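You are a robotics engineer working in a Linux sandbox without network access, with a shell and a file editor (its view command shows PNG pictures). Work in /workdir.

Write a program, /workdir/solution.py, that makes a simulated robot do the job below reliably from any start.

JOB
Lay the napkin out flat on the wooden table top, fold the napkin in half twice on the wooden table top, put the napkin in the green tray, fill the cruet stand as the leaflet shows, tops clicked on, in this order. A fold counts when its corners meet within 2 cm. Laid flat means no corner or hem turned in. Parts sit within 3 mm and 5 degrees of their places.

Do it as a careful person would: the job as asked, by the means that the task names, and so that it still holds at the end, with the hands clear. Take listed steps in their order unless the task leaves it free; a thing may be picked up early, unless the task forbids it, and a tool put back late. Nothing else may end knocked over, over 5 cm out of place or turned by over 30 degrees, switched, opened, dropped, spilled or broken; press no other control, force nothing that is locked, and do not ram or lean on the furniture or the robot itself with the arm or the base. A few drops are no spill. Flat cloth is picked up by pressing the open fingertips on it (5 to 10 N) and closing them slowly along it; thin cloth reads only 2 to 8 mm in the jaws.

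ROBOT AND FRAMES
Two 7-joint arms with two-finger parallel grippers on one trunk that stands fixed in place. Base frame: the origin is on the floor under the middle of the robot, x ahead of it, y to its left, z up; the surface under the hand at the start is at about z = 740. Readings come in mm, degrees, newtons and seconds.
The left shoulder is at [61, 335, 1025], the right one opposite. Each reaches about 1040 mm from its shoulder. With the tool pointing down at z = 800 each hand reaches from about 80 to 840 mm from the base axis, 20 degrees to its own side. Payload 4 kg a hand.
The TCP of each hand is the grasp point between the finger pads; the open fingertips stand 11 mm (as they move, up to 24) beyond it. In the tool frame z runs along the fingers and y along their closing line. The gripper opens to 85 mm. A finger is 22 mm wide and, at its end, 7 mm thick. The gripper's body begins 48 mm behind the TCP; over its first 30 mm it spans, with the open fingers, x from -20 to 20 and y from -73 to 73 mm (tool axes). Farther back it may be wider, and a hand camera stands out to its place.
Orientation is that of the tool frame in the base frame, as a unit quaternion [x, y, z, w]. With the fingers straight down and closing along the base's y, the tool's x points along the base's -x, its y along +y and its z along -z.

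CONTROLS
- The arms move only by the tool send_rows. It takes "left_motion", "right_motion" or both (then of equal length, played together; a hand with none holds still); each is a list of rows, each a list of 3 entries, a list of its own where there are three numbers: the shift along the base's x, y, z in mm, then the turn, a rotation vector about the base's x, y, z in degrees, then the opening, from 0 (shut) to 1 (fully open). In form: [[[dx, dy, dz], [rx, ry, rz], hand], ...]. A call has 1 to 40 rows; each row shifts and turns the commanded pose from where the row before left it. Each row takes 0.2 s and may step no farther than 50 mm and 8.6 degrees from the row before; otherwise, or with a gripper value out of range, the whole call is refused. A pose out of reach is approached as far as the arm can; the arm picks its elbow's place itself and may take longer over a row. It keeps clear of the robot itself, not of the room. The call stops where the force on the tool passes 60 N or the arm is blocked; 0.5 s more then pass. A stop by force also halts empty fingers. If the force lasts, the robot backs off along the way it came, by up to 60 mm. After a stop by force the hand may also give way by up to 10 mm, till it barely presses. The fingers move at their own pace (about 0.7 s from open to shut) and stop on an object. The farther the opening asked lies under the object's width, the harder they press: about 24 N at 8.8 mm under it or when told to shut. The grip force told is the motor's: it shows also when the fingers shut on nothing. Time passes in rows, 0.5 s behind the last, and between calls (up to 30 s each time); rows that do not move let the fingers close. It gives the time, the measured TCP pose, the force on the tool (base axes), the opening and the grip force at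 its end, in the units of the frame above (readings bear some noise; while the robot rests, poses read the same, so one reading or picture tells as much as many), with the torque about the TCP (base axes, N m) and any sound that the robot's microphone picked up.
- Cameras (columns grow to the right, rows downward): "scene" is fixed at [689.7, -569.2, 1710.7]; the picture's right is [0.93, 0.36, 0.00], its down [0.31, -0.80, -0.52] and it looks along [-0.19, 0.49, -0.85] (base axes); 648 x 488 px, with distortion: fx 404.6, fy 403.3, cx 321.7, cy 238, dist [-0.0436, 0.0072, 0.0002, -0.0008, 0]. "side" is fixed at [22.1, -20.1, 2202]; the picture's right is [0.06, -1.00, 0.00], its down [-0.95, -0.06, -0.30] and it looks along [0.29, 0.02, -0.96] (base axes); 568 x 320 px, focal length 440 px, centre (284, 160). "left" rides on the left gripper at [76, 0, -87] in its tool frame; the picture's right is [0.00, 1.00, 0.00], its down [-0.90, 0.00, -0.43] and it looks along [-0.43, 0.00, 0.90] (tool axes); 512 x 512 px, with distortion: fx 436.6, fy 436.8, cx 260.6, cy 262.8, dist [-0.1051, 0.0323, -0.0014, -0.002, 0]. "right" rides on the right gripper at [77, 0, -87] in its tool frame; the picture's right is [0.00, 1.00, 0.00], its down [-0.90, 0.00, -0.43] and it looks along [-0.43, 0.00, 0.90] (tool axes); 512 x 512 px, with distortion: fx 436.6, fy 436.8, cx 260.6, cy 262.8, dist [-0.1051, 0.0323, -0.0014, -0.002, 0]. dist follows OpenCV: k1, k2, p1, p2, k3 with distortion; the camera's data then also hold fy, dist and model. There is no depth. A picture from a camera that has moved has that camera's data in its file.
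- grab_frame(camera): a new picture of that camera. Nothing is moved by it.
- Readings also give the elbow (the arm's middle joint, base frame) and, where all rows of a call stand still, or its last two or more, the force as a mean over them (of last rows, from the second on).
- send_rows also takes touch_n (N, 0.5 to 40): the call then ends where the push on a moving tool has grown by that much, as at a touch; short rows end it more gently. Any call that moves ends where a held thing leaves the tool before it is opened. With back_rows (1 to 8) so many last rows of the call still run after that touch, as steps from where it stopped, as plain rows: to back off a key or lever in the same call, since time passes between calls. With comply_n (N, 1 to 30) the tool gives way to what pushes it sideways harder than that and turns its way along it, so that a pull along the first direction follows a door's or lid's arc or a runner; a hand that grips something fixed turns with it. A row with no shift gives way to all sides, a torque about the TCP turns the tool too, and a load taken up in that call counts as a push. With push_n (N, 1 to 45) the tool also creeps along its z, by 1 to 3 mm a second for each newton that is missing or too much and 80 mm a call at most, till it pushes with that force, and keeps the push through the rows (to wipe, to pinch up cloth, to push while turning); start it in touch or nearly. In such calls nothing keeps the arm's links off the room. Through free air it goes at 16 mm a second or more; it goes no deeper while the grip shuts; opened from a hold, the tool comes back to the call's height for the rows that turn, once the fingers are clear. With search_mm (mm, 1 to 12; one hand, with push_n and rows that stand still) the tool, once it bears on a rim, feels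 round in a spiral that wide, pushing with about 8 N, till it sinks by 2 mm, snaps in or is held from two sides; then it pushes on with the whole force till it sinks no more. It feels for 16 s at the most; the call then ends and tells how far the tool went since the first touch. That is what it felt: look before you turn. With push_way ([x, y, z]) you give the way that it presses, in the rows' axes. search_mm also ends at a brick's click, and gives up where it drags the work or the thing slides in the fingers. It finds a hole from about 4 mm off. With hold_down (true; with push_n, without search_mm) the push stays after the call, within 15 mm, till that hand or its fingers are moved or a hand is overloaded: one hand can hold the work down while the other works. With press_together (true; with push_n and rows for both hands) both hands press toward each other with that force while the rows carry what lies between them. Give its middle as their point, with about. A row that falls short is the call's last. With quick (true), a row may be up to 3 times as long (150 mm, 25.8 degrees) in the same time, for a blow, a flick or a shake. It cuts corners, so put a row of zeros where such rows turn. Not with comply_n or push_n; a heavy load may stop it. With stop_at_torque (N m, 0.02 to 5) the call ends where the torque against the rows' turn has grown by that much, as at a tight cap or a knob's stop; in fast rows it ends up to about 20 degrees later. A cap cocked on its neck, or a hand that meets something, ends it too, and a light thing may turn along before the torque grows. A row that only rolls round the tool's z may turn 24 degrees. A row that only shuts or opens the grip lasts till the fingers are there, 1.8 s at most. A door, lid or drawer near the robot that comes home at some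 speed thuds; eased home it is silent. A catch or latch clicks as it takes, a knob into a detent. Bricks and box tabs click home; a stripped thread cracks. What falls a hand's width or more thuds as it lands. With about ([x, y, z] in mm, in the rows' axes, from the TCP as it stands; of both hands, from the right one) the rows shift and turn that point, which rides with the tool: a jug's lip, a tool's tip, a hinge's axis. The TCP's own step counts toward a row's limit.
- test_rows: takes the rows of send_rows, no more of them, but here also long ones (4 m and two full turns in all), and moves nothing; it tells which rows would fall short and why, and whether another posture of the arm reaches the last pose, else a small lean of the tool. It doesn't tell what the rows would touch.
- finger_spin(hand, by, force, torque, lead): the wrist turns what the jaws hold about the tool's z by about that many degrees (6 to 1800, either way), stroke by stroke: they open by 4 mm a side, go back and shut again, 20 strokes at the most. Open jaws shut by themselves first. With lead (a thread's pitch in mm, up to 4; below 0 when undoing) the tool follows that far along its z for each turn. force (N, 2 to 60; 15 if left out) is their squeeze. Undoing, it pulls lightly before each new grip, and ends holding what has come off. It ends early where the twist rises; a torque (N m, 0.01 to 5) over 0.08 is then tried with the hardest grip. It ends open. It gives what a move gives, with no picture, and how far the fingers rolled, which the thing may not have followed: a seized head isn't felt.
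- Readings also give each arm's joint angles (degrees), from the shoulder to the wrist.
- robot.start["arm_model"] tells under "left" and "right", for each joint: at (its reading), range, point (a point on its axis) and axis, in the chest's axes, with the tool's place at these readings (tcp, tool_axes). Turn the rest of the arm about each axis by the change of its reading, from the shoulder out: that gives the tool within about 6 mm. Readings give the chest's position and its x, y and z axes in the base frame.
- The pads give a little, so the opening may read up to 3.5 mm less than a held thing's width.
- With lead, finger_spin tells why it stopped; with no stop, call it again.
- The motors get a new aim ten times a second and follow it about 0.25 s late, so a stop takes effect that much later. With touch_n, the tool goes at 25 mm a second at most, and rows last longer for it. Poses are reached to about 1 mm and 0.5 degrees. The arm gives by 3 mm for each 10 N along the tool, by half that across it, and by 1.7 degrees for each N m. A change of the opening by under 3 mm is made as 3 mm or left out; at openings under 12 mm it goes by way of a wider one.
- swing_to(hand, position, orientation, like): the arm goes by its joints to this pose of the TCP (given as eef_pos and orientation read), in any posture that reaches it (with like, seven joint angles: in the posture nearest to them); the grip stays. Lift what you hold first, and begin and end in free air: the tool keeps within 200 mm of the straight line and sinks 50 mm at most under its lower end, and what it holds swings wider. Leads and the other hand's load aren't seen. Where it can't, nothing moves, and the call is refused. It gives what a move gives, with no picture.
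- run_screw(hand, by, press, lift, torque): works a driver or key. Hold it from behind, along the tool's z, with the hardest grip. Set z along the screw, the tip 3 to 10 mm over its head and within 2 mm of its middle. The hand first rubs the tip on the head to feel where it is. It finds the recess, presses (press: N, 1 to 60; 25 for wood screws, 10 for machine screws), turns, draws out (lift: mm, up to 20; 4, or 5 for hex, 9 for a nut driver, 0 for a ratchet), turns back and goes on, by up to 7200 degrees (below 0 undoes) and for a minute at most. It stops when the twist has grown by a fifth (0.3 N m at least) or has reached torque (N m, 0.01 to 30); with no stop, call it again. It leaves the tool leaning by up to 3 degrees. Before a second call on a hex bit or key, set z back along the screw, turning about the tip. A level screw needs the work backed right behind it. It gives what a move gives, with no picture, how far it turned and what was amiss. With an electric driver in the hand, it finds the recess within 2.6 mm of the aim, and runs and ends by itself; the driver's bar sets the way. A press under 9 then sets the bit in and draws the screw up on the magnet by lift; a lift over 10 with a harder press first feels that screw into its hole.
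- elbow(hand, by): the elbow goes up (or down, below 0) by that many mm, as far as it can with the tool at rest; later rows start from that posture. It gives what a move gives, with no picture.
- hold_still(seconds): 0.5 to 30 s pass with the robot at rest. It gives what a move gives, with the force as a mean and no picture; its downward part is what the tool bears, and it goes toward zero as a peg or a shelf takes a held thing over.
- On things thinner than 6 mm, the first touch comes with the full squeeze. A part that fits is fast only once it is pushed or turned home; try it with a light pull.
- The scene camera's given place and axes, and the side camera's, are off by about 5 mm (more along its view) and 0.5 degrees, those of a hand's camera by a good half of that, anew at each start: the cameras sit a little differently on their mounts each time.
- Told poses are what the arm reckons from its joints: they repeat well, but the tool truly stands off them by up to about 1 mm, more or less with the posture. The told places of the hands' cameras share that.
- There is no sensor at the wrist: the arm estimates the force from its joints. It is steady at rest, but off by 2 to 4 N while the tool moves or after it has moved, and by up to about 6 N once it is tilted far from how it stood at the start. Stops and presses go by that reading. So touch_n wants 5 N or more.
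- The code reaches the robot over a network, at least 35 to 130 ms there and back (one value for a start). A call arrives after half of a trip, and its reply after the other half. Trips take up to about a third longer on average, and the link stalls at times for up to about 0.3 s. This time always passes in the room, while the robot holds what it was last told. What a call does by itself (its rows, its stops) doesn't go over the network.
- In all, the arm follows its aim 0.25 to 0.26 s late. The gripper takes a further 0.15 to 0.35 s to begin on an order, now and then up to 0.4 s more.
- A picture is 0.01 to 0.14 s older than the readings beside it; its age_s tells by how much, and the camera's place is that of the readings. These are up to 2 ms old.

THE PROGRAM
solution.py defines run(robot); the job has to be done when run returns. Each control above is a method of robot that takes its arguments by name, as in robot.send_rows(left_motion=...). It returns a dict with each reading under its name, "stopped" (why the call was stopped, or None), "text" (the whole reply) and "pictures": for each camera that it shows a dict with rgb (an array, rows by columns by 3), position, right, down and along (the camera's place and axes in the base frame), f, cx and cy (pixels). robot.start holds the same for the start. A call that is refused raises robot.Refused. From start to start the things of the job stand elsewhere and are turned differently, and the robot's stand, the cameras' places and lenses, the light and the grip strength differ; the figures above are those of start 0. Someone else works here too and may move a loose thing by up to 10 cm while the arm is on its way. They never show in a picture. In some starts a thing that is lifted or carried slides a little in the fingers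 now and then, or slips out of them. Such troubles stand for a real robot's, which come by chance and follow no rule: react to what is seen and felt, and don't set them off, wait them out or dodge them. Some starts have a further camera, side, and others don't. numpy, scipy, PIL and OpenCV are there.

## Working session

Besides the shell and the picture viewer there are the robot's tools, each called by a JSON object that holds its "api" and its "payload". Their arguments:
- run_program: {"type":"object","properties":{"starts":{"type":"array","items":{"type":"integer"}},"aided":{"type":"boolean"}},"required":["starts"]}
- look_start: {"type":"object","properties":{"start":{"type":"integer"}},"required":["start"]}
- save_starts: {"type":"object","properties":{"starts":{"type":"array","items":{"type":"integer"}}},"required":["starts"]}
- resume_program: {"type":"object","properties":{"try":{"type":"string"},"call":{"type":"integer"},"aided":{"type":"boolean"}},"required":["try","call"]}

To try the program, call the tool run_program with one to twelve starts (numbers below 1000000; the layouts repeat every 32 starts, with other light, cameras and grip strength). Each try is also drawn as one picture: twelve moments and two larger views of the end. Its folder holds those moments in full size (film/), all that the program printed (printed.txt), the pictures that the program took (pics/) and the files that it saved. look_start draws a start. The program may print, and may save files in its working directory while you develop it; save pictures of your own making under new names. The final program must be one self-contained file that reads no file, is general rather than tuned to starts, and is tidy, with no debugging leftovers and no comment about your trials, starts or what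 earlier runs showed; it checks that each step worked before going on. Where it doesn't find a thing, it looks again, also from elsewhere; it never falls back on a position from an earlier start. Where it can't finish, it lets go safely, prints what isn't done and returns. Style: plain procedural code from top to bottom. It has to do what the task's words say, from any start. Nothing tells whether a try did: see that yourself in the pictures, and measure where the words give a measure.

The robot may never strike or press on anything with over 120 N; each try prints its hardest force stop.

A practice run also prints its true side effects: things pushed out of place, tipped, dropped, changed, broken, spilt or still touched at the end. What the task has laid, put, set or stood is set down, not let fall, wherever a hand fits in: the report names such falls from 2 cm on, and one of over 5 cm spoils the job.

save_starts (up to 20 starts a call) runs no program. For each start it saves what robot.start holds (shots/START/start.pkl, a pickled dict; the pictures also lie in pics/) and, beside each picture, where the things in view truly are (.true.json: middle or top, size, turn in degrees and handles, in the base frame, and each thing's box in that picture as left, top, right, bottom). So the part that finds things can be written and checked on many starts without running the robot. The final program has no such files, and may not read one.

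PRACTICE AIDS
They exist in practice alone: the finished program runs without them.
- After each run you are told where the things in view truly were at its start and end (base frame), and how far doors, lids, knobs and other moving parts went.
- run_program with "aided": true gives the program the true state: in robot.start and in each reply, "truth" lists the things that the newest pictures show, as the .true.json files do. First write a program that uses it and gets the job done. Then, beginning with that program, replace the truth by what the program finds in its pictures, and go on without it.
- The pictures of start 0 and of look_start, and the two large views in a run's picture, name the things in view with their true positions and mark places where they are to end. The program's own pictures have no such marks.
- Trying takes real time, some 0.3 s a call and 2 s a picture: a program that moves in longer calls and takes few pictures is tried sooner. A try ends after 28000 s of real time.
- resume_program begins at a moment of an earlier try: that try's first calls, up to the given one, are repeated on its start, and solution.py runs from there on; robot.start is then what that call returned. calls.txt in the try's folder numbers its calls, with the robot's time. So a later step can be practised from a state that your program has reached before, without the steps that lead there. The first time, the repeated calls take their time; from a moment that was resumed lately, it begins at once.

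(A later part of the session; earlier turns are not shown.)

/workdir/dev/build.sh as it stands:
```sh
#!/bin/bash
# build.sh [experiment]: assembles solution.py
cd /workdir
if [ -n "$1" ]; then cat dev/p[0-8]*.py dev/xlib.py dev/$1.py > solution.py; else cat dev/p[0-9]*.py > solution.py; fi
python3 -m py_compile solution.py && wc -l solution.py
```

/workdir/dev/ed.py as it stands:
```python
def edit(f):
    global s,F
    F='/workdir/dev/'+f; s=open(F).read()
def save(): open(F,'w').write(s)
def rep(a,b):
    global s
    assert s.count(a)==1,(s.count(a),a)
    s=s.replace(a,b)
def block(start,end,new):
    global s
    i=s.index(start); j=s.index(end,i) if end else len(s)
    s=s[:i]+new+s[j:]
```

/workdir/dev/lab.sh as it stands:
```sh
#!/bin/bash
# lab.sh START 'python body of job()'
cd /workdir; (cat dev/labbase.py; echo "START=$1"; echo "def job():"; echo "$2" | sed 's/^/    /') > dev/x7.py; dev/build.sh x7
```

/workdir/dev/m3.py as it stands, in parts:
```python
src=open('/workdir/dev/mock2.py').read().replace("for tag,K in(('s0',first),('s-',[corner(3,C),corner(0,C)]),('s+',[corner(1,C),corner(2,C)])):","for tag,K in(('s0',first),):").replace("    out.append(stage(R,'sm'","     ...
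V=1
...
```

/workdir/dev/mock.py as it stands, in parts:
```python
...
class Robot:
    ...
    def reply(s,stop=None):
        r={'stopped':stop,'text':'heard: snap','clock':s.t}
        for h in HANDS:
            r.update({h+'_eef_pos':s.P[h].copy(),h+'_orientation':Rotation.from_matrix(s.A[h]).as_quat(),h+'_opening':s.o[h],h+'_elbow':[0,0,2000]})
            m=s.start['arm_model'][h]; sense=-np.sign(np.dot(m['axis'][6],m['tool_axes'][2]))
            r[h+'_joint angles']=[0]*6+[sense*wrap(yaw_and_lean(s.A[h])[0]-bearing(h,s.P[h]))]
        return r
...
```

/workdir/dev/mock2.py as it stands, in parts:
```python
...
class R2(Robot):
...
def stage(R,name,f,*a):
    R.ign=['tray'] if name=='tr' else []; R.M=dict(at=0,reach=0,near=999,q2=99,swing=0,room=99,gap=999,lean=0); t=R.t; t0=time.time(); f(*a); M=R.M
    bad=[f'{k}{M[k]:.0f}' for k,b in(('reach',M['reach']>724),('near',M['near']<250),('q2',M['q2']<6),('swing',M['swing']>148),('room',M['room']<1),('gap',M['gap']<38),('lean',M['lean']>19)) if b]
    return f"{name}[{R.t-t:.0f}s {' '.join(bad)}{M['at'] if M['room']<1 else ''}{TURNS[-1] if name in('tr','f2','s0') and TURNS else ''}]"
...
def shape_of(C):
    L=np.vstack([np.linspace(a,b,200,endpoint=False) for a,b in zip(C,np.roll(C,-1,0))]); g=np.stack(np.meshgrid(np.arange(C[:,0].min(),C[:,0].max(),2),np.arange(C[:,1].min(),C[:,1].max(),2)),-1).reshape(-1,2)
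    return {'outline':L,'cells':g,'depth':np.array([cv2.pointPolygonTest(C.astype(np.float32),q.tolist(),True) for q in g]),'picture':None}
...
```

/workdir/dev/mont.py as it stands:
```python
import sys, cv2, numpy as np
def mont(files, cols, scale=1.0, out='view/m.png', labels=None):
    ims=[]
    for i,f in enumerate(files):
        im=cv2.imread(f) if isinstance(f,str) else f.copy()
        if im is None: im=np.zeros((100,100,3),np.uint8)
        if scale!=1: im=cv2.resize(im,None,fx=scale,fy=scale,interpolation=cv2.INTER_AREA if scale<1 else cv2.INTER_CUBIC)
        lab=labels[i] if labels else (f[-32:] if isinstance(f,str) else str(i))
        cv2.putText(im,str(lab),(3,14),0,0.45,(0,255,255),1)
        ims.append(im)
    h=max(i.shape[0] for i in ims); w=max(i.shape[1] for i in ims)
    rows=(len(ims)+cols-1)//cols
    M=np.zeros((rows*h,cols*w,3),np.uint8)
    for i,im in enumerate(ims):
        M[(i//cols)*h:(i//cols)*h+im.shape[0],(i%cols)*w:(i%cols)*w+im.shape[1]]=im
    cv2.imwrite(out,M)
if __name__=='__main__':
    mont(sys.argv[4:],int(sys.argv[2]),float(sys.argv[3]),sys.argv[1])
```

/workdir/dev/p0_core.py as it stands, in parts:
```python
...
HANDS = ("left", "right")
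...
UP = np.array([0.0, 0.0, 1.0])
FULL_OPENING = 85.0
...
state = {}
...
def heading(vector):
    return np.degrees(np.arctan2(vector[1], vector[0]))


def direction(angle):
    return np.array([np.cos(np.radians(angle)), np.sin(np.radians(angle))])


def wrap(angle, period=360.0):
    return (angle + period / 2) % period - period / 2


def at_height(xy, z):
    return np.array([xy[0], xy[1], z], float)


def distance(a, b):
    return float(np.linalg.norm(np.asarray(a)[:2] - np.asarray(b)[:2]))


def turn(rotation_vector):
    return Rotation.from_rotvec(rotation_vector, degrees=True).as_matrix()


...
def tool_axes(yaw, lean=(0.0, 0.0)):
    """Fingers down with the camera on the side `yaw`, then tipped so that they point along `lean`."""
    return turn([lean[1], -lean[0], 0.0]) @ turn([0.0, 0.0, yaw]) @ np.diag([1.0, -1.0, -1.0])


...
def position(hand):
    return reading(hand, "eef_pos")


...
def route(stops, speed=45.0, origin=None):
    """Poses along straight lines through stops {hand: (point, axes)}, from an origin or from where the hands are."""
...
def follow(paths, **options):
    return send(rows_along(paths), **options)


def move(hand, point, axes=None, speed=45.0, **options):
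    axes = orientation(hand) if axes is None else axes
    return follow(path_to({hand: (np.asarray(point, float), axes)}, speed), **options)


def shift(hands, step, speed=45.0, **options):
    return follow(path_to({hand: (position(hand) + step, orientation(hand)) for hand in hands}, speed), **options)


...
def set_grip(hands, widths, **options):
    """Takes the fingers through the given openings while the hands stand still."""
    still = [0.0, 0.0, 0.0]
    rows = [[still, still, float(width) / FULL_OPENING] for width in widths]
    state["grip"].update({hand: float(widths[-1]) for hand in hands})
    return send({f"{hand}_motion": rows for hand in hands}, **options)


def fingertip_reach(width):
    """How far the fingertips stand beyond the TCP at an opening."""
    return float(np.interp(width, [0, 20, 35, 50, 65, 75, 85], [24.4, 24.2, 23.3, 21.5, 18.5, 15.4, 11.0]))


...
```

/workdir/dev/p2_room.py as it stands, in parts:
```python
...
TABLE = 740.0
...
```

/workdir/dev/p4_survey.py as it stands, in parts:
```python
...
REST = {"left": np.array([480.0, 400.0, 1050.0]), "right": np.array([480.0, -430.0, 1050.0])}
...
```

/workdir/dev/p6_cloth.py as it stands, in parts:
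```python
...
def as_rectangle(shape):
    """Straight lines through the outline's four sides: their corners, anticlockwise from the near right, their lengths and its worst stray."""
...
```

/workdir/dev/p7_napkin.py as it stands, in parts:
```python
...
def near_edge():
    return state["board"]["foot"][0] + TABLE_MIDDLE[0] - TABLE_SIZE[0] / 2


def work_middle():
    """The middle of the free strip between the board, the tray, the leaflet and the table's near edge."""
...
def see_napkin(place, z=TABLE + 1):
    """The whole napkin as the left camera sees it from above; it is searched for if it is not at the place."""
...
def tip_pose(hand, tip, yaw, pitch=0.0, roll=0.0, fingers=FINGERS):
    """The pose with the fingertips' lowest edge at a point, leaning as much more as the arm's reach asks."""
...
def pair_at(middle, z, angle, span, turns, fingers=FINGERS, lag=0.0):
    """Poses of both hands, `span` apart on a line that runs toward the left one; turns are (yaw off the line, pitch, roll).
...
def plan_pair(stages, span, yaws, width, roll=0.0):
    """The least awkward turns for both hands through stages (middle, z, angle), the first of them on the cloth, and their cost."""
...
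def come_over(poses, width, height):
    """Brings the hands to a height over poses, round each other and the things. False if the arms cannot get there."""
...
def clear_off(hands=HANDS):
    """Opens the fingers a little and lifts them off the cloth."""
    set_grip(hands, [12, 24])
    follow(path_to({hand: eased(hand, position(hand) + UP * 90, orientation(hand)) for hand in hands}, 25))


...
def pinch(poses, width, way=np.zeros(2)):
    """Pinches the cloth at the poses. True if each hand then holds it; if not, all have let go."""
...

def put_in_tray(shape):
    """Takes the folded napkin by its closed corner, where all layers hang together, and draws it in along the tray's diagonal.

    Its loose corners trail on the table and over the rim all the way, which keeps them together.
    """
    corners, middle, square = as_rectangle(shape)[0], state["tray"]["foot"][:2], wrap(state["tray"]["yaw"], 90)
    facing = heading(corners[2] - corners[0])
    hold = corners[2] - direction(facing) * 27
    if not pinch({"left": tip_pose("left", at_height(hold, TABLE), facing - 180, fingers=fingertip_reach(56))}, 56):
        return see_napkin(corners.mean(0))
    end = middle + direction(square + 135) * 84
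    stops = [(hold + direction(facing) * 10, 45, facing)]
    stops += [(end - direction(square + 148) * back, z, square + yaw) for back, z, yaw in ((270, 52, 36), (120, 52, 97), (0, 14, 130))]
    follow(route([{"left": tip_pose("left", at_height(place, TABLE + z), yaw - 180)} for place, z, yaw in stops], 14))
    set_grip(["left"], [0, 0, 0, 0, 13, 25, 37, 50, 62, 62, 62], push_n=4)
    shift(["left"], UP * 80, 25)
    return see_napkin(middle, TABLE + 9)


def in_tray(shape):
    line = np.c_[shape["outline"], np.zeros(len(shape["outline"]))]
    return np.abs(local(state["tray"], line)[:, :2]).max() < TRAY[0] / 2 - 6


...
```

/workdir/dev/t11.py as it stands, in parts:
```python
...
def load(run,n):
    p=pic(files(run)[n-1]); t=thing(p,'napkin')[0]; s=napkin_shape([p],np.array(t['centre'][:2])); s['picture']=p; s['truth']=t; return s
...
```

```bash
cd /workdir; python3 - <<'EOF'
exec(open('dev/ed.py').read())
edit('p7_napkin.py')
block('def put_in_tray','def in_tray','''def slide_to_tray(shape):
    """Slides the folded napkin under pressing fingertips until its last crease faces the tray."""
    corners, square = as_rectangle(shape)[0], wrap(state["tray"]["yaw"], 90)
    goal = state["tray"]["foot"][:2] - direction(square + 90) * 240
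    goal[0] = max(goal[0], near_edge() + 110)
    angle = square + 180 - heading(corners[2] - corners[1])
    start, end = (tip_pose("left", at_height(place, TABLE + 14), yaw, fingers=fingertip_reach(FULL_OPENING))
                  for place, yaw in ((corners.mean(0), -angle / 2), (goal, angle / 2)))
    if come_over({"left": start}, FULL_OPENING, 20):
        move("left", *start, speed=10)
        set_grip(["left"], [FULL_OPENING] * 6, push_n=5)
        move("left", at_height(end[0], position("left")[2]), end[1], speed=12, push_n=5)
        shift(["left"], UP * 60, 25)
    return see_napkin(goal)


def put_in_tray(shape):
    """Takes the crease with one finger of each hand on the napkin and one beyond it, and draws it in low over the rim."""
    corners, square, width = as_rectangle(shape)[0], wrap(state["tray"]["yaw"], 90), 58
    angle, span = heading(corners[2] - corners[3]), distance(corners[2], corners[3]) - 40
    ahead, crease = direction(angle + 90), corners[2:].mean(0)
    stages = [(crease - ahead * 15, TABLE + 3, angle), (crease - ahead * 35, TABLE + 45, angle)]
    stages += [(state["tray"]["foot"][:2] + direction(square + 90) * far, TABLE + z, square) for far, z in ((-140, 58), (-50, 58), (44, 14))]
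    _, turns = plan_pair(stages, span, dict.fromkeys(HANDS, (-90, 90)), width)
    turns = {hand: (*turns[hand][:2], 0.0) for hand in HANDS}
    if not pinch(pair_at(*stages[0], span, turns), width, -ahead):
        return see_napkin(corners.mean(0))
    follow(route([pair_at(*stage, span, turns) for stage in stages[1:]], 14))
    clear_off()
    return see_napkin(state["tray"]["foot"][:2], TABLE + 9)


''')
save()
EOF
sed -n '/^def plan_pair/,/^def come_over/p' dev/p7_napkin.py | head -5; cat dev/mock2.py; cat dev/p1_look.py | sed -n '/^REST/,$p'
```

```text
def plan_pair(stages, span, yaws, width, roll=0.0):
    """The least awkward turns for both hands through stages (middle, z, angle), the first of them on the cloth, and their cost."""
    options = {hand: [] for hand in HANDS}
    for hand in HANDS:
        for yaw in yaws[hand]:
import sys
src=open('/workdir/dev/mock.py').read().split('ORIG={k')[0]; exec(src)
np.set_printoptions(suppress=True,linewidth=200,precision=0)
class R2(Robot):
    def send_rows(s,**k):
        hs=[h for h in HANDS if h+'_motion' in k]
        for i in range(len(k[hs[0]+'_motion'])):
            for h in hs:
                d,r,o=k[h+'_motion'][i]; assert np.linalg.norm(d)<=50.01 and np.linalg.norm(r)<=8.6,(d,r)
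                s.P[h]=s.P[h]+d; s.A[h]=turn(r)@s.A[h]; s.o[h]=max(o*85,2.9)
                w,q=arm_shape(h,s.P[h],s.A[h]); sw=abs(wrap(yaw_and_lean(s.A[h])[0]-bearing(h,s.P[h])))
                M=s.M; M['reach']=max(M['reach'],w); M['near']=min(M['near'],w); M['q2']=min(M['q2'],q); M['swing']=max(M['swing'],sw); rm=hand_room([(s.P[h],s.A[h])],s.o[h],s.ign); M['at']=(h[0],s.P[h].round().tolist()) if rm<M['room'] else M['at']; M['room']=min(M['room'],rm)
                if s.P[h][2]<800: M['lean']=max(M['lean'],np.linalg.norm(yaw_and_lean(s.A[h])[1]))
            s.M['gap']=min(s.M['gap'],gap_between({h:(s.P[h],s.A[h]) for h in HANDS},max(s.o.values()))); s.t+=0.2
        s.t+=0.6; return s.reply()
def stage(R,name,f,*a):
    R.ign=['tray'] if name=='tr' else []; R.M=dict(at=0,reach=0,near=999,q2=99,swing=0,room=99,gap=999,lean=0); t=R.t; t0=time.time(); f(*a); M=R.M
    bad=[f'{k}{M[k]:.0f}' for k,b in(('reach',M['reach']>724),('near',M['near']<250),('q2',M['q2']<6),('swing',M['swing']>148),('room',M['room']<1),('gap',M['gap']<38),('lean',M['lean']>19)) if b]
    return f"{name}[{R.t-t:.0f}s {' '.join(bad)}{M['at'] if M['room']<1 else ''}{TURNS[-1] if name in('tr','f2','s0') and TURNS else ''}]"
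def square(m,a,b): return np.array([m+[-a,-b],m+[a,-b],m+[a,b],m+[-a,b]],float)
def shape_of(C):
    L=np.vstack([np.linspace(a,b,200,endpoint=False) for a,b in zip(C,np.roll(C,-1,0))]); g=np.stack(np.meshgrid(np.arange(C[:,0].min(),C[:,0].max(),2),np.arange(C[:,1].min(),C[:,1].max(),2)),-1).reshape(-1,2)
    return {'outline':L,'cells':g,'depth':np.array([cv2.pointPolygonTest(C.astype(np.float32),q.tolist(),True) for q in g]),'picture':None}
def see(place,z=0):
    rest('right'); view_from('left',place-[45,0],520,0.0); return shape_of(square(place,78,78))
TURNS=[]; _pa=pinch
def _p(poses,*a):
    TURNS.append(''.join(f" {h[0]}{yaw_and_lean(p[1])[0]:.0f}/{np.linalg.norm(yaw_and_lean(p[1])[1]):.0f}" for h,p in poses.items())); return _pa(poses,*a)
G['pinch']=_p; G['hem_middle']=lambda p,a,b:(a+b)/2; G['see_napkin']=see; G['look']=lambda h:None

import os
if os.environ.get('XP'):
    src=open('/workdir/dev/'+os.environ['XP']).read()
    for name in ('draw_top_layer','fold_second'):
        i=src.index('def '+name); j=src.index('\ndef ',i+5); exec(src[i:j],G); globals()[name]=G[name]
    G.update(ply=lambda *a:0,log=lambda *a:0,X={'pitch':14,'width':48},true_margin=lambda s,c=[0]:(c.__setitem__(0,c[0]+1),(9,2)[c[0]%2])[1])
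    G['see_napkin']=lambda p,z=0:(see(p),shape_of(square(p,156,78)))[1]
for n in (map(int,sys.argv[1:]) if len(sys.argv)>1 else range(32)):
    R=R2(n); state.clear(); state.update(robot=R,reply=R.start,grip={h:85. for h in HANDS},cameras={},placed=[],clicks=0,random=np.random.default_rng(0),dropped=[])
    for k in('board','tray','leaflet'): state[k]=R.T[k]
    for h in HANDS: R.P[h]=REST[h].copy(); R.A[h]=tool_axes(0)
    state['reply']=R.reply(); m=work_middle(); out=[]; t0=time.time()
    stage(R,'',see,m); C=square(m,156,156)
    def corner(i,C): return {'point':C[i],'hems':np.array([unit(C[(i+1)%4]-C[i]),unit(C[i-1]-C[i])]),'red':[(0,1),(0,0),(1,0),(1,1)][i],'score':0.7}
    nk=np.array([t for t in truth(n) if t['name']=='napkin'][0]['own_corners'])[:,:2]
    first=[{'point':nk[2],'hems':direction(np.array([160,250])).T,'red':(1,1),'score':.6},{'point':nk[3],'hems':direction(np.array([-12,78])).T,'red':(1,0),'score':.6}]
    for tag,K in(('s0',first),('s-',[corner(3,C),corner(0,C)]),('s+',[corner(1,C),corner(2,C)])):
        G['true_corners']=lambda *a:K; out.append(stage(R,tag,lambda:((lambda p:spread(p) if p else out.append('NOHOLD'))(choose_holds(shape_of(C if tag!='s0' else square(nk.mean(0),50,50)),0)),see(m))))
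    out.append(stage(R,'sm',lambda:(smooth(shape_of(square(m,148,145)),square(m,148,145)),see(m))))
    out.append(stage(R,'f1',fold_first,shape_of(C)))
    out.append(stage(R,'f2',fold_second,shape_of(square(m+[0,60],156,78))))
    out.append(stage(R,'tr',put_in_tray,shape_of(square(m+[70,60],78,78))))
    out.append(stage(R,'fe',fetch_napkin,shape_of(square(nk.mean(0),70,70))))
    print(n,m,*out,f'{time.time()-t0:.0f}s',flush=True)
```

```bash
cd /workdir; python3 - <<'EOF'
exec(open('dev/ed.py').read())
edit('p7_napkin.py')
rep('''dict.fromkeys(HANDS, (-90, 90)), width)
    turns = {hand: (*turns[hand][:2], 0.0) for hand in HANDS}
''','''dict.fromkeys(HANDS, (0, 180)), width, -3)
''')
save()
EOF
dev/lab.sh 149 '
s=see_napkin(np.array([403.,59])); ply("start")
s=slide_to_tray(s); ply("slid"); log("c",X["calls"])
hook("pinch",lambda w,*a: w=="post" and snap("pinched",("left",)))
F=follow
def fol(paths,**k):
    if len(paths.get("left",[]))>15 and state["grip"]["left"]==0:
        m=len(paths["left"])
        for i,j in ((0,.45),(.45,.72),(.72,1)): F({h:L[int(i*m):int(j*m)] for h,L in paths.items()}); snap(f"sled{j}",("left",))
    else: return F(paths,**k)
globals()["follow"]=fol
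s=put_in_tray(s); ply("TRAY"); log(corners_meet(s,1),in_tray(s))
'
```

```text
2168 solution.py
```

{"api": "resume_program", "payload": {"try": "049_start149", "call": 126, "aided": true}}

```text
start 149: the program ran to its end; ended at 242 s after 26 calls; force stops 0; side effects: none; picture: runs/055_start149/film.png
truly, at the start (base frame, mm): napkin middle [448.0, -28.0, 754.0], its own corners [[425.0, 10.0, 741.0], [473.0, 49.0, 769.0], [588.0, -18.0, 741.0], [373.0, -118.0, 741.0]], 34% lying open; wooden table top top [685.0, -185.0, 740.0], turned -90.0 degrees; napkin tray top [458.0, 308.0, 745.0], turned -88.0 degrees; cruet stand middle [450.0, -285.0, 761.0], turned -90.0 degrees; oil cruet middle [557.0, -149.0, 794.0], turned -166.0 degrees; vinegar cruet middle [580.0, -523.0, 794.0], turned -85.0 degrees; cheese shaker middle [644.0, -231.0, 784.0], turned 170.0 degrees; chili shaker middle [562.0, -319.0, 784.0], turned 56.0 degrees; pourer middle [503.0, -527.0, 753.0], turned 74.0 degrees; pourer middle [440.0, -530.0, 753.0], turned 68.0 degrees; shaker top middle [549.0, -422.0, 756.0], turned 5.0 degrees; shaker top middle [764.0, -344.0, 748.0], turned -21.0 degrees; white serving board middle [525.0, -325.0, 744.0], turned -90.0 degrees; green tray middle [458.0, 308.0, 751.0], turned -88.0 degrees
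truly, at the end (base frame, mm): napkin middle [471.0, 69.0, 742.0], its own corners [[547.0, -6.0, 742.0], [545.0, -4.0, 741.0], [543.0, -6.0, 744.0], [539.0, -4.0, 743.0]], 26% lying open; wooden table top top [685.0, -185.0, 740.0], turned -90.0 degrees; napkin tray top [458.0, 308.0, 745.0], turned -88.0 degrees; cruet stand middle [450.0, -285.0, 761.0], turned -90.0 degrees; oil cruet middle [653.0, -319.0, 802.0], turned -166.0 degrees; vinegar cruet middle [580.0, -523.0, 794.0], turned -85.0 degrees; cheese shaker middle [638.0, -407.0, 784.0], turned 169.0 degrees; chili shaker middle [562.0, -319.0, 784.0], turned 56.0 degrees; pourer middle [503.0, -527.0, 753.0], turned 74.0 degrees; pourer middle [440.0, -530.0, 753.0], turned 68.0 degrees; shaker top middle [549.0, -422.0, 756.0], turned 5.0 degrees; shaker top middle [764.0, -344.0, 748.0], turned -21.0 degrees; white serving board middle [525.0, -325.0, 744.0], turned -90.0 degrees
  SEE n001.png 0.27 gap 8 st4 sides [158. 163. 158. 161.] z [2. 1. 4. 3.] top 754.0 mid [403.  58.]
  PLY start x002 B [338. -26.] A[2,4,3] B[0,0,4] C[3,-2,1] D[0,-4,2] max 8 [85.2, 85.2]
  SEE n003.png 0.26 gap 8 st3 sides [162. 156. 160. 161.] z [2. 1. 4. 3.] top 754.0 mid [466.  73.]
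  PLY slid x004 B [543.  -6.] A[-4,2,3] B[0,0,4] C[2,2,1] D[4,0,2] max 8 [85.2, 85.2]
c 14
put_in_tray {} c14 t239
  AT pinched x005 A[539,-4,3] B[543,-6,4] C[545,-4,1] D[547,-6,2] l[427,48,387]o85.2 r[480,-430,285]o85.2 gap 371 c21
  SEE n006.png 0.26 gap 8 st4 sides [162. 156. 160. 161.] z [2. 1. 4. 3.] top 754.0 mid [466.  72.]
  PLY TRAY x007 B [543.  -6.] A[-4,2,3] B[0,0,4] C[2,2,1] D[4,0,2] max 8 [85.2, 85.2]
  MEET True 0.26 gap 8 st4 [4, 5, 9] [[547, -6, 2], [545, -4, 1], [543, -6, 4], [539, -4, 3]]
True False
DONE job t241 real 75
```

```bash
cd /workdir; R=runs/055_start149; python3 dev/mont.py view/a.png 4 0.75 $R/n003.png $R/x*-left.png $(ls $R/n*.png | tail -1)
```

```text
(no output)
```

View /workdir/view/a.png

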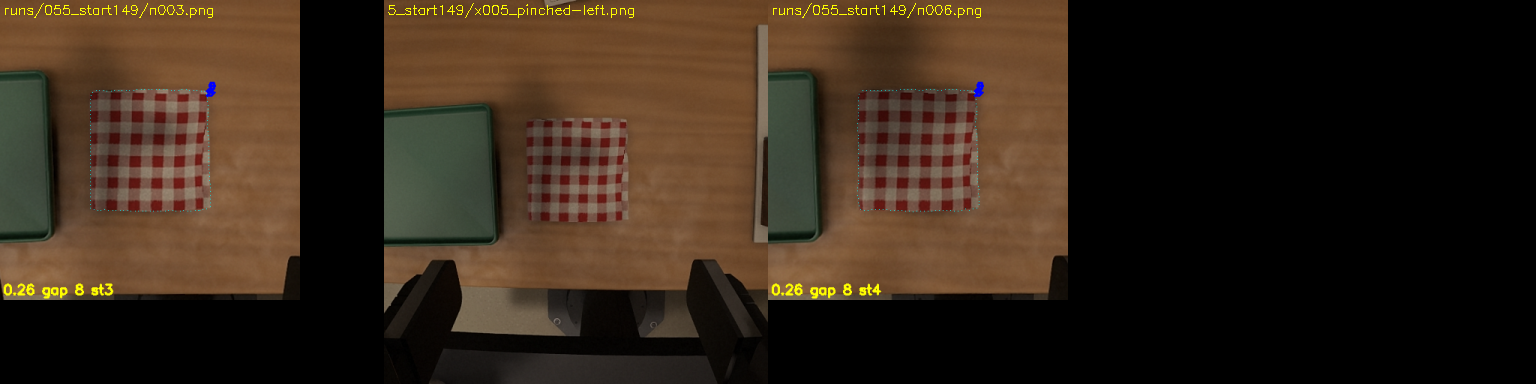

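```bash
cd /workdir; tail -22 runs/055_start149/log.txt | cut -c1-260; tail -16 runs/055_start149/calls.txt; cat > dev/m4.py <<'EOF'
import sys
exec(open('/workdir/dev/mock2.py').read().split('import os\n')[0])
FIXT={}
for n in (map(int,sys.argv[1:]) if len(sys.argv)>1 else range(32)):
    R=R2(n); state.clear(); state.update(robot=R,reply=R.start,grip={h:85. for h in HANDS},cameras={},placed=[],clicks=0,random=np.random.default_rng(0),dropped=[])
    for k in('board','tray','leaflet'): state[k]=R.T[k]
    for h in HANDS: R.P[h]=REST[h].copy(); R.A[h]=tool_axes(0)
    state['reply']=R.reply(); m=work_middle(); out=[]; t0=time.time(); S=[shape_of(square(m+[-78,55],78,78))]
    stage(R,'',see,m+[-78,55])
    out.append(stage(R,'sl',lambda:S.append(slide_to_tray(S[0]))))
    C=S[1]['outline'].mean(0); C=C+(square(0*C,78,78)@turn([0,0,-wrap(state['tray']['yaw'],90)])[:2,:2])
    out.append(stage(R,'tr',put_in_tray,shape_of(C)))
    print(n,state['tray']['foot'][:2],round(wrap(state['tray']['yaw'],90)),C.mean(0),near_edge(),*out,flush=True)
EOF
sed -n 1,30p dev/mock.py | cut -c1-220; python3 dev/m4.py 21 0 2 5 6 10
```

```text
  SEE n001.png 0.27 gap 8 st4 sides [158. 163. 158. 161.] z [2. 1. 4. 3.] top 754.0 mid [403.  58.]
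  PLY start x002 B [338. -26.] A[2,4,3] B[0,0,4] C[3,-2,1] D[0,-4,2] max 8 [85.2, 85.2]
    c8 t231 l[403.4  57.9 753.5] F[-1.  2.  2.] o85.2 {'push_n': 5}   
    c9 t235 l[466.   67.6 753.2] F[-3.  2.  5.] o85.2 {'push_n': 5}   
  SEE n003.png 0.26 gap 8 st3 sides [162. 156. 160. 161.] z [2. 1. 4. 3.] top 754.0 mid [466.  73.]
  PLY slid x004 B [543.  -6.] A[-4,2,3] B[0,0,4] C[2,2,1] D[4,0,2] max 8 [85.2, 85.2]
c 14
put_in_tray {} c14 t239
    test: right hand would fall short: row 13, 14, 15, 16, 17, 18, 19, 20, 21, 22, 23, 24, 25 (row 13: joint 6, 7 at its end ; short by 15.0 mm and 5.0 degree [ 36.  11. -18.  80.  23.  80. -55.]
    test: right hand would fall short: row 11, 12, 13, 14, 15, 16, 17, 18, 19, 20, 21, 22, 23, 24, 25, 26, 27 (row 11: joint 6, 7 at its end ; short by 5.0 mm [ 36.  11. -18.  80.  23.  80. -55.]
    test: right hand would fall short: row 11, 12, 13, 14, 15, 16, 17, 18, 19, 20, 21, 22, 23, 24, 25, 26, 27 (row 11: joint 6, 7 at its end ; short by 21.0 m [ 36.  11. -18.  80.  23.  80. -55.]
    test: right hand would fall short: row 6, 7, 8, 9, 10, 11, 12, 13, 14, 15, 16, 17, 18, 19, 20, 21, 22, 23, 24, 25, 26, 27, 28, 29 (row 6: joint 6, 7 at its end (1 is at the sho [ 36.  11. -18.  80.  23.  80. -55.]
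    test: right hand would fall short: row 14, 15, 16, 17, 18, 19, 20, 21, 22, 23, 24 (row 14: joint 6, 7 at its end ; short by 26.0 mm and 8.0 degrees; anoth [ 36.  11. -18.  80.  23.  80. -55.]
    test: right hand would fall short: row 13, 14, 15, 16, 17, 18, 19, 20, 21, 22, 23, 24 (row 13: joint 6, 7 at its end ; short by 14.0 mm and 4.0 degrees; a [ 36.  11. -18.  80.  23.  80. -55.]
  AT pinched x005 A[539,-4,3] B[543,-6,4] C[545,-4,1] D[547,-6,2] l[427,48,387]o85.2 r[480,-430,285]o85.2 gap 371 c21
  SEE n006.png 0.26 gap 8 st4 sides [162. 156. 160. 161.] z [2. 1. 4. 3.] top 754.0 mid [466.  72.]
  PLY TRAY x007 B [543.  -6.] A[-4,2,3] B[0,0,4] C[2,2,1] D[4,0,2] max 8 [85.2, 85.2]
  MEET True 0.26 gap 8 st4 [4, 5, 9] [[547, -6, 2], [545, -4, 1], [543, -6, 4], [539, -4, 3]]
True False
DONE job t241 real 75
137 236.5 s send_rows
138 236.6 s test_rows
139 238.8 s send_rows
140 238.9 s grab_frame
141 239.3 s grab_frame
142 239.5 s test_rows
143 239.6 s test_rows
144 239.7 s test_rows
145 239.8 s test_rows
146 239.9 s test_rows
147 240.0 s test_rows
148 240.1 s grab_frame
149 240.2 s test_rows
150 241.1 s send_rows
151 241.2 s grab_frame
152 241.5 s grab_frame
import v,sys,traceback,pickle
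from v import *
G=v.__dict__
class Robot:
    class Refused(Exception): pass
    def __init__(s,n):
        s.start=pickle.load(open(f'/workdir/shots/{n}/start.pkl','rb')); s.t=0; s.bad=[]
        s.P={h:np.array(s.start[h+'_eef_pos']) for h in HANDS}; s.A={h:Rotation.from_quat(s.start[h+'_orientation']).as_matrix() for h in HANDS}; s.o={h:85. for h in HANDS}; s.held=None
        rng=np.random.default_rng(n); s.T={}; cnt={}
        for t in truth(n):
            if 'centre' not in t: continue
            c=np.array(t['centre']); nm=t['name']
            if nm=='cruet leaflet': y=t['yaw']+90; s.T['leaflet']={'foot':at_height(c[:2]-direction(y)*96,740),'yaw':y,'score':1}
            elif nm in('cruet stand','white serving board','green tray'): s.T[nm.split()[-1]]={'foot':c-UP*t['size'][2]/2,'yaw':t['yaw']+90,'score':1}
            elif nm in KINDS or nm in('pourer','shaker top'):
                if nm not in KINDS: k=nm.split()[-1]; cnt[k]=cnt.get(k,0)+1; nm=('first ' if cnt[k]==1 else 'second ')+k
                h=rng.uniform(0,360); tl=np.radians(t['tilt']); ax=np.r_[direction(h)*np.sin(tl),np.cos(tl)]
                s.T[nm]={'foot':c-ax*height_of(nm)/2,'axis':ax,'score':1}
        s.T.setdefault('leaflet',{'foot':at_height(s.T['board']['foot'][:2]+[205,190],740),'yaw':-4,'score':1})
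    def reply(s,stop=None):
        r={'stopped':stop,'text':'heard: snap','clock':s.t}
        for h in HANDS:
            r.update({h+'_eef_pos':s.P[h].copy(),h+'_orientation':Rotation.from_matrix(s.A[h]).as_quat(),h+'_opening':s.o[h],h+'_elbow':[0,0,2000]})
            m=s.start['arm_model'][h]; sense=-np.sign(np.dot(m['axis'][6],m['tool_axes'][2]))
            r[h+'_joint angles']=[0]*6+[sense*wrap(yaw_and_lean(s.A[h])[0]-bearing(h,s.P[h]))]
        return r
    def test_rows(s,**k): return {'text':'ok'}
    def elbow(s,**k): return s.reply()
    def hold_still(s,seconds): return s.reply()
    def send_rows(s,**k):
21 [458. 308.] 2 [466.  68.] 285.0 sl[14s ] tr[27s  l2/3 r-178/7]
0 [421. 302.] -1 [417.  62.] 235.0 sl[14s ] tr[27s  l-1/3 r179/7]
2 [332. 219.] 0 [332. -21.] 185.0 sl[14s ] tr[27s gap26 l0/7 r180/3]
5 [379. 282.] -3 [366.  42.] 235.0 sl[14s ] tr[27s gap38 l-3/7 r177/3]
6 [388. 253.] 11 [434.  17.] 235.0 sl[15s ] tr[28s  l11/3 r-169/7]
10 [328. 274.] 8 [361.  36.] 185.0 sl[15s ] tr[28s  l8/7 r-172/3]
```

```bash
cd /workdir; python3 - <<'EOF'
import pickle,glob,re
import numpy as np
s=pickle.load(open('shots/21/start.pkl','rb'))
for h in('left','right'): print(h,s['arm_model'][h]['range'])
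import itertools
rows=[]
for f in glob.glob('runs/03[78]*/joints.txt')+glob.glob('runs/04*/joints.txt'):
    for l in open(f):
        m=re.findall(r'\[([^\]]*)\]',l)
        if len(m)==4:
            p,q=np.array(m[2].split(),float),np.array(m[3].split(),float)
            if p[1]>-60 and p[2]<830: rows.append(np.r_[p,q])
rows=np.array(rows); np.set_printoptions(suppress=True,linewidth=150)
print(len(rows)); print(rows[np.argsort(rows[:,-1])][::len(rows)//28]); print(rows[np.argsort(rows[:,-1])][-3:])
EOF
tail -8 runs/055_start149/joints.txt
```

```text
left [[-175.0, 175.0], [-126.0, 126.0], [-175.0, 175.0], [2.0, 145.0], [-175.0, 175.0], [-117.0, 117.0], [-175.0, 175.0]]
right [[-175.0, 175.0], [-126.0, 126.0], [-175.0, 175.0], [2.0, 145.0], [-175.0, 175.0], [-117.0, 117.0], [-175.0, 175.0]]
256
[[ 350.   -5.  772.   93.   47.   34.  134.  -23.  -16. -139.]
 [ 451.  208.  781.   57.   60.   12.   58.  -18.   59. -121.]
 [ 498.   19.  772.   34.   48.    2.   92.  -23.   36. -103.]
 [ 499.   21.  768.   33.   48.    2.   92.  -24.   35. -102.]
 [ 592.    4.  771.   28.   55.    5.   73.  -22.   48. -101.]
 [ 491.  -23.  771.   13.   47.  -16.  101.  -20.   26.  -96.]
 [ 537.  -52.  774.   16.   48.   -4.   94.  -32.   35.  -83.]
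 [ 446.  -52.  779.   15.   42.  -10.  111.  -35.   24.  -79.]
 [ 295.  -56.  752.   37.   39.  -17.  123.   30.   22.  -73.]
 [ 360.   46.  752.   36.   49.  -24.   99.   29.   39.  -70.]
 [ 302.   24.  752.   45.   43.  -16.  110.   22.   30.  -67.]
 [ 624.  -28.  790.   12.   68.  -11.   47.  -17.   76.  -66.]
 [ 365.    1.  766.   38.   43.  -13.  106.   17.   33.  -60.]
 [ 365.    1.  814.   36.   38.  -16.  103.   15.   41.  -57.]
 [ 620.  109.  754.   36.   73.   -8.   34.    9.   72.  -39.]
 [ 612.   57.  770.   34.   66.   -2.   47.    2.   67.  -36.]
 [ 645.  -26.  814.   18.   63.  -26.   49.   24.   72.  -33.]
 [ 623.   12.  752.   33.   64.    4.   53.   -4.   63.  -31.]
 [ 626.   15.  793.   33.   62.    5.   50.   -4.   68.  -28.]
 [ 697.  -26.  753.   29.   73.   14.   33.  -14.   75.  -20.]
 [ 573.  -32.  814.   10.   59.  -44.   70.   40.   66.    7.]
 [ 608.   81.  771.   29.   70.  -26.   40.   25.   74.   36.]
 [ 598.  105.  766.   34.   70.  -18.   39.   18.   72.   37.]
 [ 559.   90.  776.   30.   64.  -27.   54.   27.   66.   41.]
 [ 623.  136.  771.   30.   74.  -29.   32.   22.   72.   44.]
 [ 600.   55.  765.   30.   65.  -14.   51.   14.   65.   46.]
 [ 584.  -25.  772.   22.   58.  -18.   68.   18.   57.   57.]
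 [ 605.   12.  770.   11.   64.  -28.   62.    7.   56.   59.]
 [ 495.  -34.  770.   44.   48.   16.   90.  -18.   45.   66.]]
[[496. -33. 763.  43.  49.  16.  90. -18.  44.  66.]
 [496. -33. 766.  43.  49.  16.  89. -17.  45.  66.]
 [493. -34. 773.  44.  48.  16.  90. -17.  45.  66.]]
2 send_rows 225.0 l [ 379.   11. 1146.] [ 35.  17. -32.  74.  28.  90. -64.] r [ 480. -430. 1049.] [ -54.   31.  -68.   84. -151.  -84.  166.]
6 send_rows 228.3 l [403.  59. 785.] [ 16.  44. -34. 107.  37.  41. -29.] r [ 480. -430. 1049.] [ -54.   31.  -68.   84. -151.  -84.  166.]
7 send_rows 229.5 l [404.  58. 765.] [ 17.  46. -32. 107.  38.  38. -30.] r [ 480. -430. 1049.] [ -54.   31.  -68.   84. -151.  -84.  166.]
8 send_rows 231.3 l [403.  58. 754.] [ 18.  47. -31. 107.  39.  37. -31.] r [ 480. -430. 1049.] [ -54.   31.  -68.   84. -151.  -84.  166.]
9 send_rows 235.3 l [466.  68. 753.] [ 27.  46.  -9.  99.  11.  36. -85.] r [ 480. -430. 1049.] [ -54.   31.  -68.   84. -151.  -84.  166.]
10 send_rows 236.5 l [466.  68. 811.] [ 26.  40. -10.  97.  10.  43. -84.] r [ 480. -430. 1049.] [ -54.   31.  -68.   84. -151.  -84.  166.]
12 send_rows 238.8 l [ 418.   47. 1149.] [ 36.  11. -18.  80.  23.  80. -55.] r [ 480. -430. 1049.] [ -54.   31.  -68.   84. -151.  -84.  166.]
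23 send_rows 241.1 l [ 447.   31. 1147.] [ 37.  19. -17.  69.  23.  87. -52.] r [ 480. -430. 1049.] [ -54.   31.  -68.   84. -151.  -84.  166.]
```

```bash
cd /workdir; sed -n 8,40p runs/049_start149/joints.txt | cut -c1-200; sed -n '/^REST/,/^def /p' dev/p*.py | head -20; grep -n "def rest" -A14 dev/p*.py; grep -n "def view_from" -A26 dev/p*.py; cat dev/p8_job.py dev/p9_run.py
```

```text
11 send_rows 160.6 l [ 632. -150.  930.] [ 38.  59.  -6.  34.   6.  74. -42.] r [ 354. -154.  929.] [ 17.  14. -17. 115.   5.  52. -36.]
12 send_rows 165.0 l [636. 112. 769.] [ 17.  58.  -8.  66.   8.  57. -26.] r [356. 111. 770.] [ 49.  49. -13.  88.  14.  45. -67.]
13 send_rows 166.6 l [637. 112. 770.] [ 17.  58.  -8.  66.   8.  57. -26.] r [356. 111. 770.] [ 49.  49. -13.  88.  14.  45. -67.]
14 send_rows 168.2 l [637. 112. 770.] [ 17.  58.  -8.  66.   8.  57. -26.] r [356. 111. 860.] [ 48.  41. -14.  84.  11.  57. -65.]
15 send_rows 170.2 l [637. 112. 770.] [ 17.  58.  -8.  66.   8.  57. -26.] r [ 436. -138.  965.] [ 15.  21. -16.  97.   6.  63. -32.]
17 send_rows 171.8 l [637. 112. 770.] [ 17.  58.  -8.  66.   8.  57. -26.] r [ 419.  -29. 1099.] [ 38.  14. -18.  86.  24.  73. -60.]
21 send_rows 175.0 l [637. 112. 770.] [ 17.  58.  -8.  66.   8.  57. -26.] r [632. -54. 900.] [ 10.  58. -12.  45. -14.  84. -74.]
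22 send_rows 178.6 l [543.  80. 854.] [-32.  62. -52. 124.  30. -22.  40.] r [632. -55. 899.] [ 10.  58. -12.  45. -14.  84. -74.]
23 send_rows 180.8 l [543.  80. 855.] [-32.  61. -52. 124.  30. -22.  40.] r [617. -29. 795.] [ 12.  63. -12.  54. -14.  69. -71.]
24 send_rows 193.2 l [543.  80. 855.] [-32.  61. -52. 124.  30. -22.  40.] r [617. -29. 795.] [ 12.  63. -12.  55. -15.  69. -72.]
26 send_rows 199.8 l [351. 126. 771.] [-40.  74. -72. 135.  95.  31.  74.] r [342. -10. 771.] [  94.   46.   33.  134.  -31.  -15. -130.]
28 send_rows 201.7 l [351. 127. 769.] [-40.  74. -72. 135.  95.  31.  74.] r [343. -10. 771.] [  94.   46.   33.  134.  -31.  -15. -131.]
29 send_rows 203.8 l [350. 148. 798.] [-45.  71. -76. 135.  82.  32.  85.] r [323. -14. 799.] [  98.   40.   34.  136.  -54.  -13. -109.]
30 send_rows 205.2 l [350. 148. 798.] [-45.  71. -76. 135.  82.  32.  86.] r [323. -13. 799.] [  98.   40.   34.  136.  -54.  -13. -109.]
31 send_rows 207.7 l [350. 148. 889.] [-50.  65. -94. 131.  59.  42.  95.] r [323. -14. 890.] [  82.   21.   11.  131. -109.  -29.  -45.]
33 send_rows 213.1 l [350. 148. 889.] [-50.  65. -94. 131.  59.  42.  96.] r [ 480. -430. 1049.] [ -55.   31.  -68.   84. -151.  -84.  167.]
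34 elbow 216.7 l [351. 148. 888.] [-43.  34. -60. 131. -14.  23. 172.] r [ 480. -430. 1049.] [ -54.   31.  -68.   84. -151.  -84.  166.]
36 send_rows 222.5 l [ 394.    0. 1147.] [ 36.  19. -31.  70.  29.  91. -63.] r [ 480. -430. 1049.] [ -54.   31.  -68.   84. -151.  -84.  166.]
40 send_rows 226.7 l [472.  66. 816.] [ 11.  50. -30.  84.  16.  61. -50.] r [ 480. -430. 1049.] [ -54.   31.  -68.   84. -151.  -84.  166.]
41 send_rows 229.1 l [473.  67. 772.] [ 12.  53. -28.  85.  18.  56. -51.] r [ 480. -430. 1049.] [ -54.   31.  -68.   84. -151.  -84.  166.]
42 send_rows 231.1 l [472.  66. 767.] [ 13.  54. -28.  86.  18.  55. -51.] r [ 480. -430. 1049.] [ -54.   31.  -68.   84. -151.  -84.  166.]
43 send_rows 238.7 l [472.  66. 768.] [ 13.  53. -28.  86.  18.  55. -51.] r [ 480. -430. 1049.] [ -54.   31.  -68.   84. -151.  -84.  166.]
44 send_rows 240.2 l [472.  66. 775.] [ 12.  53. -28.  86.  17.  56. -51.] r [ 480. -430. 1049.] [ -54.   31.  -68.   84. -151.  -84.  166.]
45 send_rows 244.0 l [471. 142. 784.] [  7.  40. -14. 107.  -6.  31. -95.] r [ 480. -430. 1049.] [ -54.   31.  -68.   84. -151.  -84.  166.]
48 send_rows 246.5 l [462. 190. 828.] [  2.  32. -11. 112. -10.  34. -96.] r [ 480. -430. 1049.] [ -54.   31.  -68.   84. -151.  -84.  166.]
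51 send_rows 249.0 l [459. 286. 816.] [-13.  33. -14. 114.  -9.  33. -83.] r [ 480. -430. 1049.] [ -54.   31.  -68.   84. -151.  -84.  166.]
54 send_rows 251.3 l [456. 379. 780.] [-26.  39. -14. 113.  -6.  32. -72.] r [ 480. -430. 1049.] [ -54.   31.  -68.   84. -151.  -84.  166.]
57 send_rows 252.9 l [456. 379. 780.] [-26.  39. -14. 113.  -6.  32. -72.] r [ 480. -430. 1049.] [ -54.   31.  -68.   84. -151.  -84.  166.]
58 send_rows 254.5 l [456. 379. 871.] [-26.  28. -14. 109.  -7.  47. -73.] r [ 480. -430. 1049.] [ -54.   31.  -68.   84. -151.  -84.  166.]
60 send_rows 257.6 l [ 522.  297. 1135.] [-16.  20. -34.  70.  14.  89. -14.] r [ 480. -430. 1049.] [ -54.   31.  -68.   84. -151.  -84.  166.]
REST = {"left": np.array([480.0, 400.0, 1050.0]), "right": np.array([480.0, -430.0, 1050.0])}


def rest(hand):
dev/p3_find.py:40:def resting(kind, values):
dev/p3_find.py-41-    """Feet and axes of parts that rest with (x, y) under their grip height, tilted so much toward a heading."""
dev/p3_find.py-42-    xy, toward, tilt = values[:, :2], np.radians(values[:, 2]), np.radians(np.clip(values[:, 3], 0, 122))
dev/p3_find.py-43-    radius = SHAPES[kind][0][0]
dev/p3_find.py-44-    gap = board_distance(xy)
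dev/p3_find.py-45-    standing = tilt < 0.8
dev/p3_find.py-46-    outward = np.arctan2(board_distance(xy + [0, 1]) - gap, board_distance(xy + [1, 0]) - gap)
dev/p3_find.py-47-    propped = np.arctan2(BOARD[2], gap + radius) * (gap > 0) * (gap < radius - 2)
dev/p3_find.py-48-    toward, tilt = np.where(standing, outward, toward), np.where(standing, propped, np.maximum(tilt, 1.57 if kind == "pourer" else 1.43))
dev/p3_find.py-49-    axes = np.column_stack([np.sin(tilt) * np.cos(toward), np.sin(tilt) * np.sin(toward), np.cos(tilt)])
dev/p3_find.py-50-    downhill = np.column_stack([np.cos(tilt) * np.cos(toward), np.cos(tilt) * np.sin(toward), -np.sin(tilt)])
dev/p3_find.py-51-    feet = np.c_[xy, np.zeros(len(xy))] - axes * MIDDLE[kind]
dev/p3_find.py-52-    lowest = np.array([feet + axes * along + downhill * r for r, *ends in SHAPES[kind] for along in ends])
dev/p3_find.py-53-    floor = TABLE + BOARD[2] * (board_distance(lowest[..., :2]) < -2)
dev/p3_find.py-54-    feet[:, 2] += np.where(standing & (gap < 0), TABLE + BOARD[2] - feet[:, 2], (floor - lowest[..., 2]).max(0))
--
dev/p4_survey.py:12:def rest(hand):
dev/p4_survey.py-13-    state["grip"][hand] = FULL_OPENING
dev/p4_survey.py-14-    travel(hand, REST[hand], tool_axes(0.0))
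dev/p4_survey.py-15-    if reading(hand, "joint angles")[1] < 0 and position(hand)[2] > 1000:
dev/p4_survey.py-16-        pose = {"position": REST[hand].tolist(), "orientation": Rotation.from_matrix(tool_axes(0.0)).as_quat().tolist()}
dev/p4_survey.py-17-        state["reply"] = state["robot"].swing_to(hand=hand, **pose, like=[0, 20, 0, 80, 0, 80, 0])
dev/p4_survey.py-18-
dev/p4_survey.py-19-
dev/p4_survey.py-20-def view_from(hand, xy, away=490.0, yaw=None):
dev/p4_survey.py-21-    """A picture of a place on the table, from as nearly straight above as the arm allows."""
dev/p4_survey.py-22-    state["grip"][hand] = FULL_OPENING
dev/p4_survey.py-23-    outward = direction(bearing(hand, xy))
dev/p4_survey.py-24-    for tilt in sorted(range(-45, 46, 5), key=abs):
dev/p4_survey.py-25-        camera = at_height(xy + outward * away * np.sin(np.radians(tilt)), TABLE + away * np.cos(np.radians(tilt)))
dev/p4_survey.py-26-        pose = looking_down(camera, heading(outward) if yaw is None else yaw, -outward * tilt)
dev/p4_survey.py:20:def view_from(hand, xy, away=490.0, yaw=None):
dev/p4_survey.py-21-    """A picture of a place on the table, from as nearly straight above as the arm allows."""
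dev/p4_survey.py-22-    state["grip"][hand] = FULL_OPENING
dev/p4_survey.py-23-    outward = direction(bearing(hand, xy))
dev/p4_survey.py-24-    for tilt in sorted(range(-45, 46, 5), key=abs):
dev/p4_survey.py-25-        camera = at_height(xy + outward * away * np.sin(np.radians(tilt)), TABLE + away * np.cos(np.radians(tilt)))
dev/p4_survey.py-26-        pose = looking_down(camera, heading(outward) if yaw is None else yaw, -outward * tilt)
dev/p4_survey.py-27-        if comfortable(hand, *pose) and hand_room([pose], FULL_OPENING) > 20 and not travel(hand, *pose):
dev/p4_survey.py-28-            break
dev/p4_survey.py-29-    return look(hand)
dev/p4_survey.py-30-
dev/p4_survey.py-31-
dev/p4_survey.py-32-def look_closely(point, yaw, ignore=(), load=None):
dev/p4_survey.py-33-    """A picture of a point from the nearest that has room, with the camera on the side `yaw` if it can be."""
dev/p4_survey.py-34-    poses = []
dev/p4_survey.py-35-    for swing in sorted(range(-180, 180, 30), key=abs):
dev/p4_survey.py-36-        for away in (170, 230):
dev/p4_survey.py-37-            axes = tool_axes(yaw + swing)
dev/p4_survey.py-38-            for _ in range(3):
dev/p4_survey.py-39-                axes = eased("right", point - axes @ [-40, 0, away], axes)[1]
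dev/p4_survey.py-40-            pose = point - axes @ [-40, 0, away], axes
dev/p4_survey.py-41-            if comfortable("right", *pose):
dev/p4_survey.py-42-                poses.append((min(hand_room([pose], state["grip"]["right"], ignore, load), 20), pose))
dev/p4_survey.py-43-    for _, pose in sorted(poses, key=lambda entry: -entry[0])[:6]:
dev/p4_survey.py-44-        stopped = travel("right", *pose, ignore=ignore, load=load)
dev/p4_survey.py-45-        if stopped != OUT_OF_REACH:
dev/p4_survey.py-46-            if stopped and load is not None:


# ---------------------------------------------------------------- the job

def clear_work_area():
    """Moves the bottles and the stand out of the strip where the napkin is to be spread."""
    if "stand" not in state:
        uncover_stand()
        rest("left")
    for name in KINDS:
        persist(park_part, name)
    uncover_stand()
    rest("left")
    persist(park_stand)


def let_go_safely():
    """Sets down whatever the hands still hold and lifts them."""
    for hand in HANDS:
        if state["grip"][hand] == 0:
            shift([hand], UP * (TABLE + 15 - position(hand)[2]), 8, touch_n=7)
            set_grip([hand], [min(opening(hand) + 24, FULL_OPENING)])
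            withdraw(hand, 70)
    state.pop("held", None)


def attempt(what, step, *arguments):
    """Takes a step of the job; where it fails, lets go and tells what is not done."""
    try:
        step(*arguments)
    except (Unfinished, state["robot"].Refused) as reason:
        print(f"Not done: {what} ({reason})")
        let_go_safely()
        return False
    return True


def run(robot):
    state.update(robot=robot, reply=robot.start, grip=dict.fromkeys(HANDS, FULL_OPENING), cameras={}, placed=[], clicks=0,
                 random=np.random.default_rng(0))
    if attempt("any of the job", first_look):
        attempt("clearing a place for the napkin", clear_work_area)
        attempt("the napkin", do_napkin)
        attempt("the cruet stand", fill_stand)
        for hand in HANDS:
            rest(hand)
```

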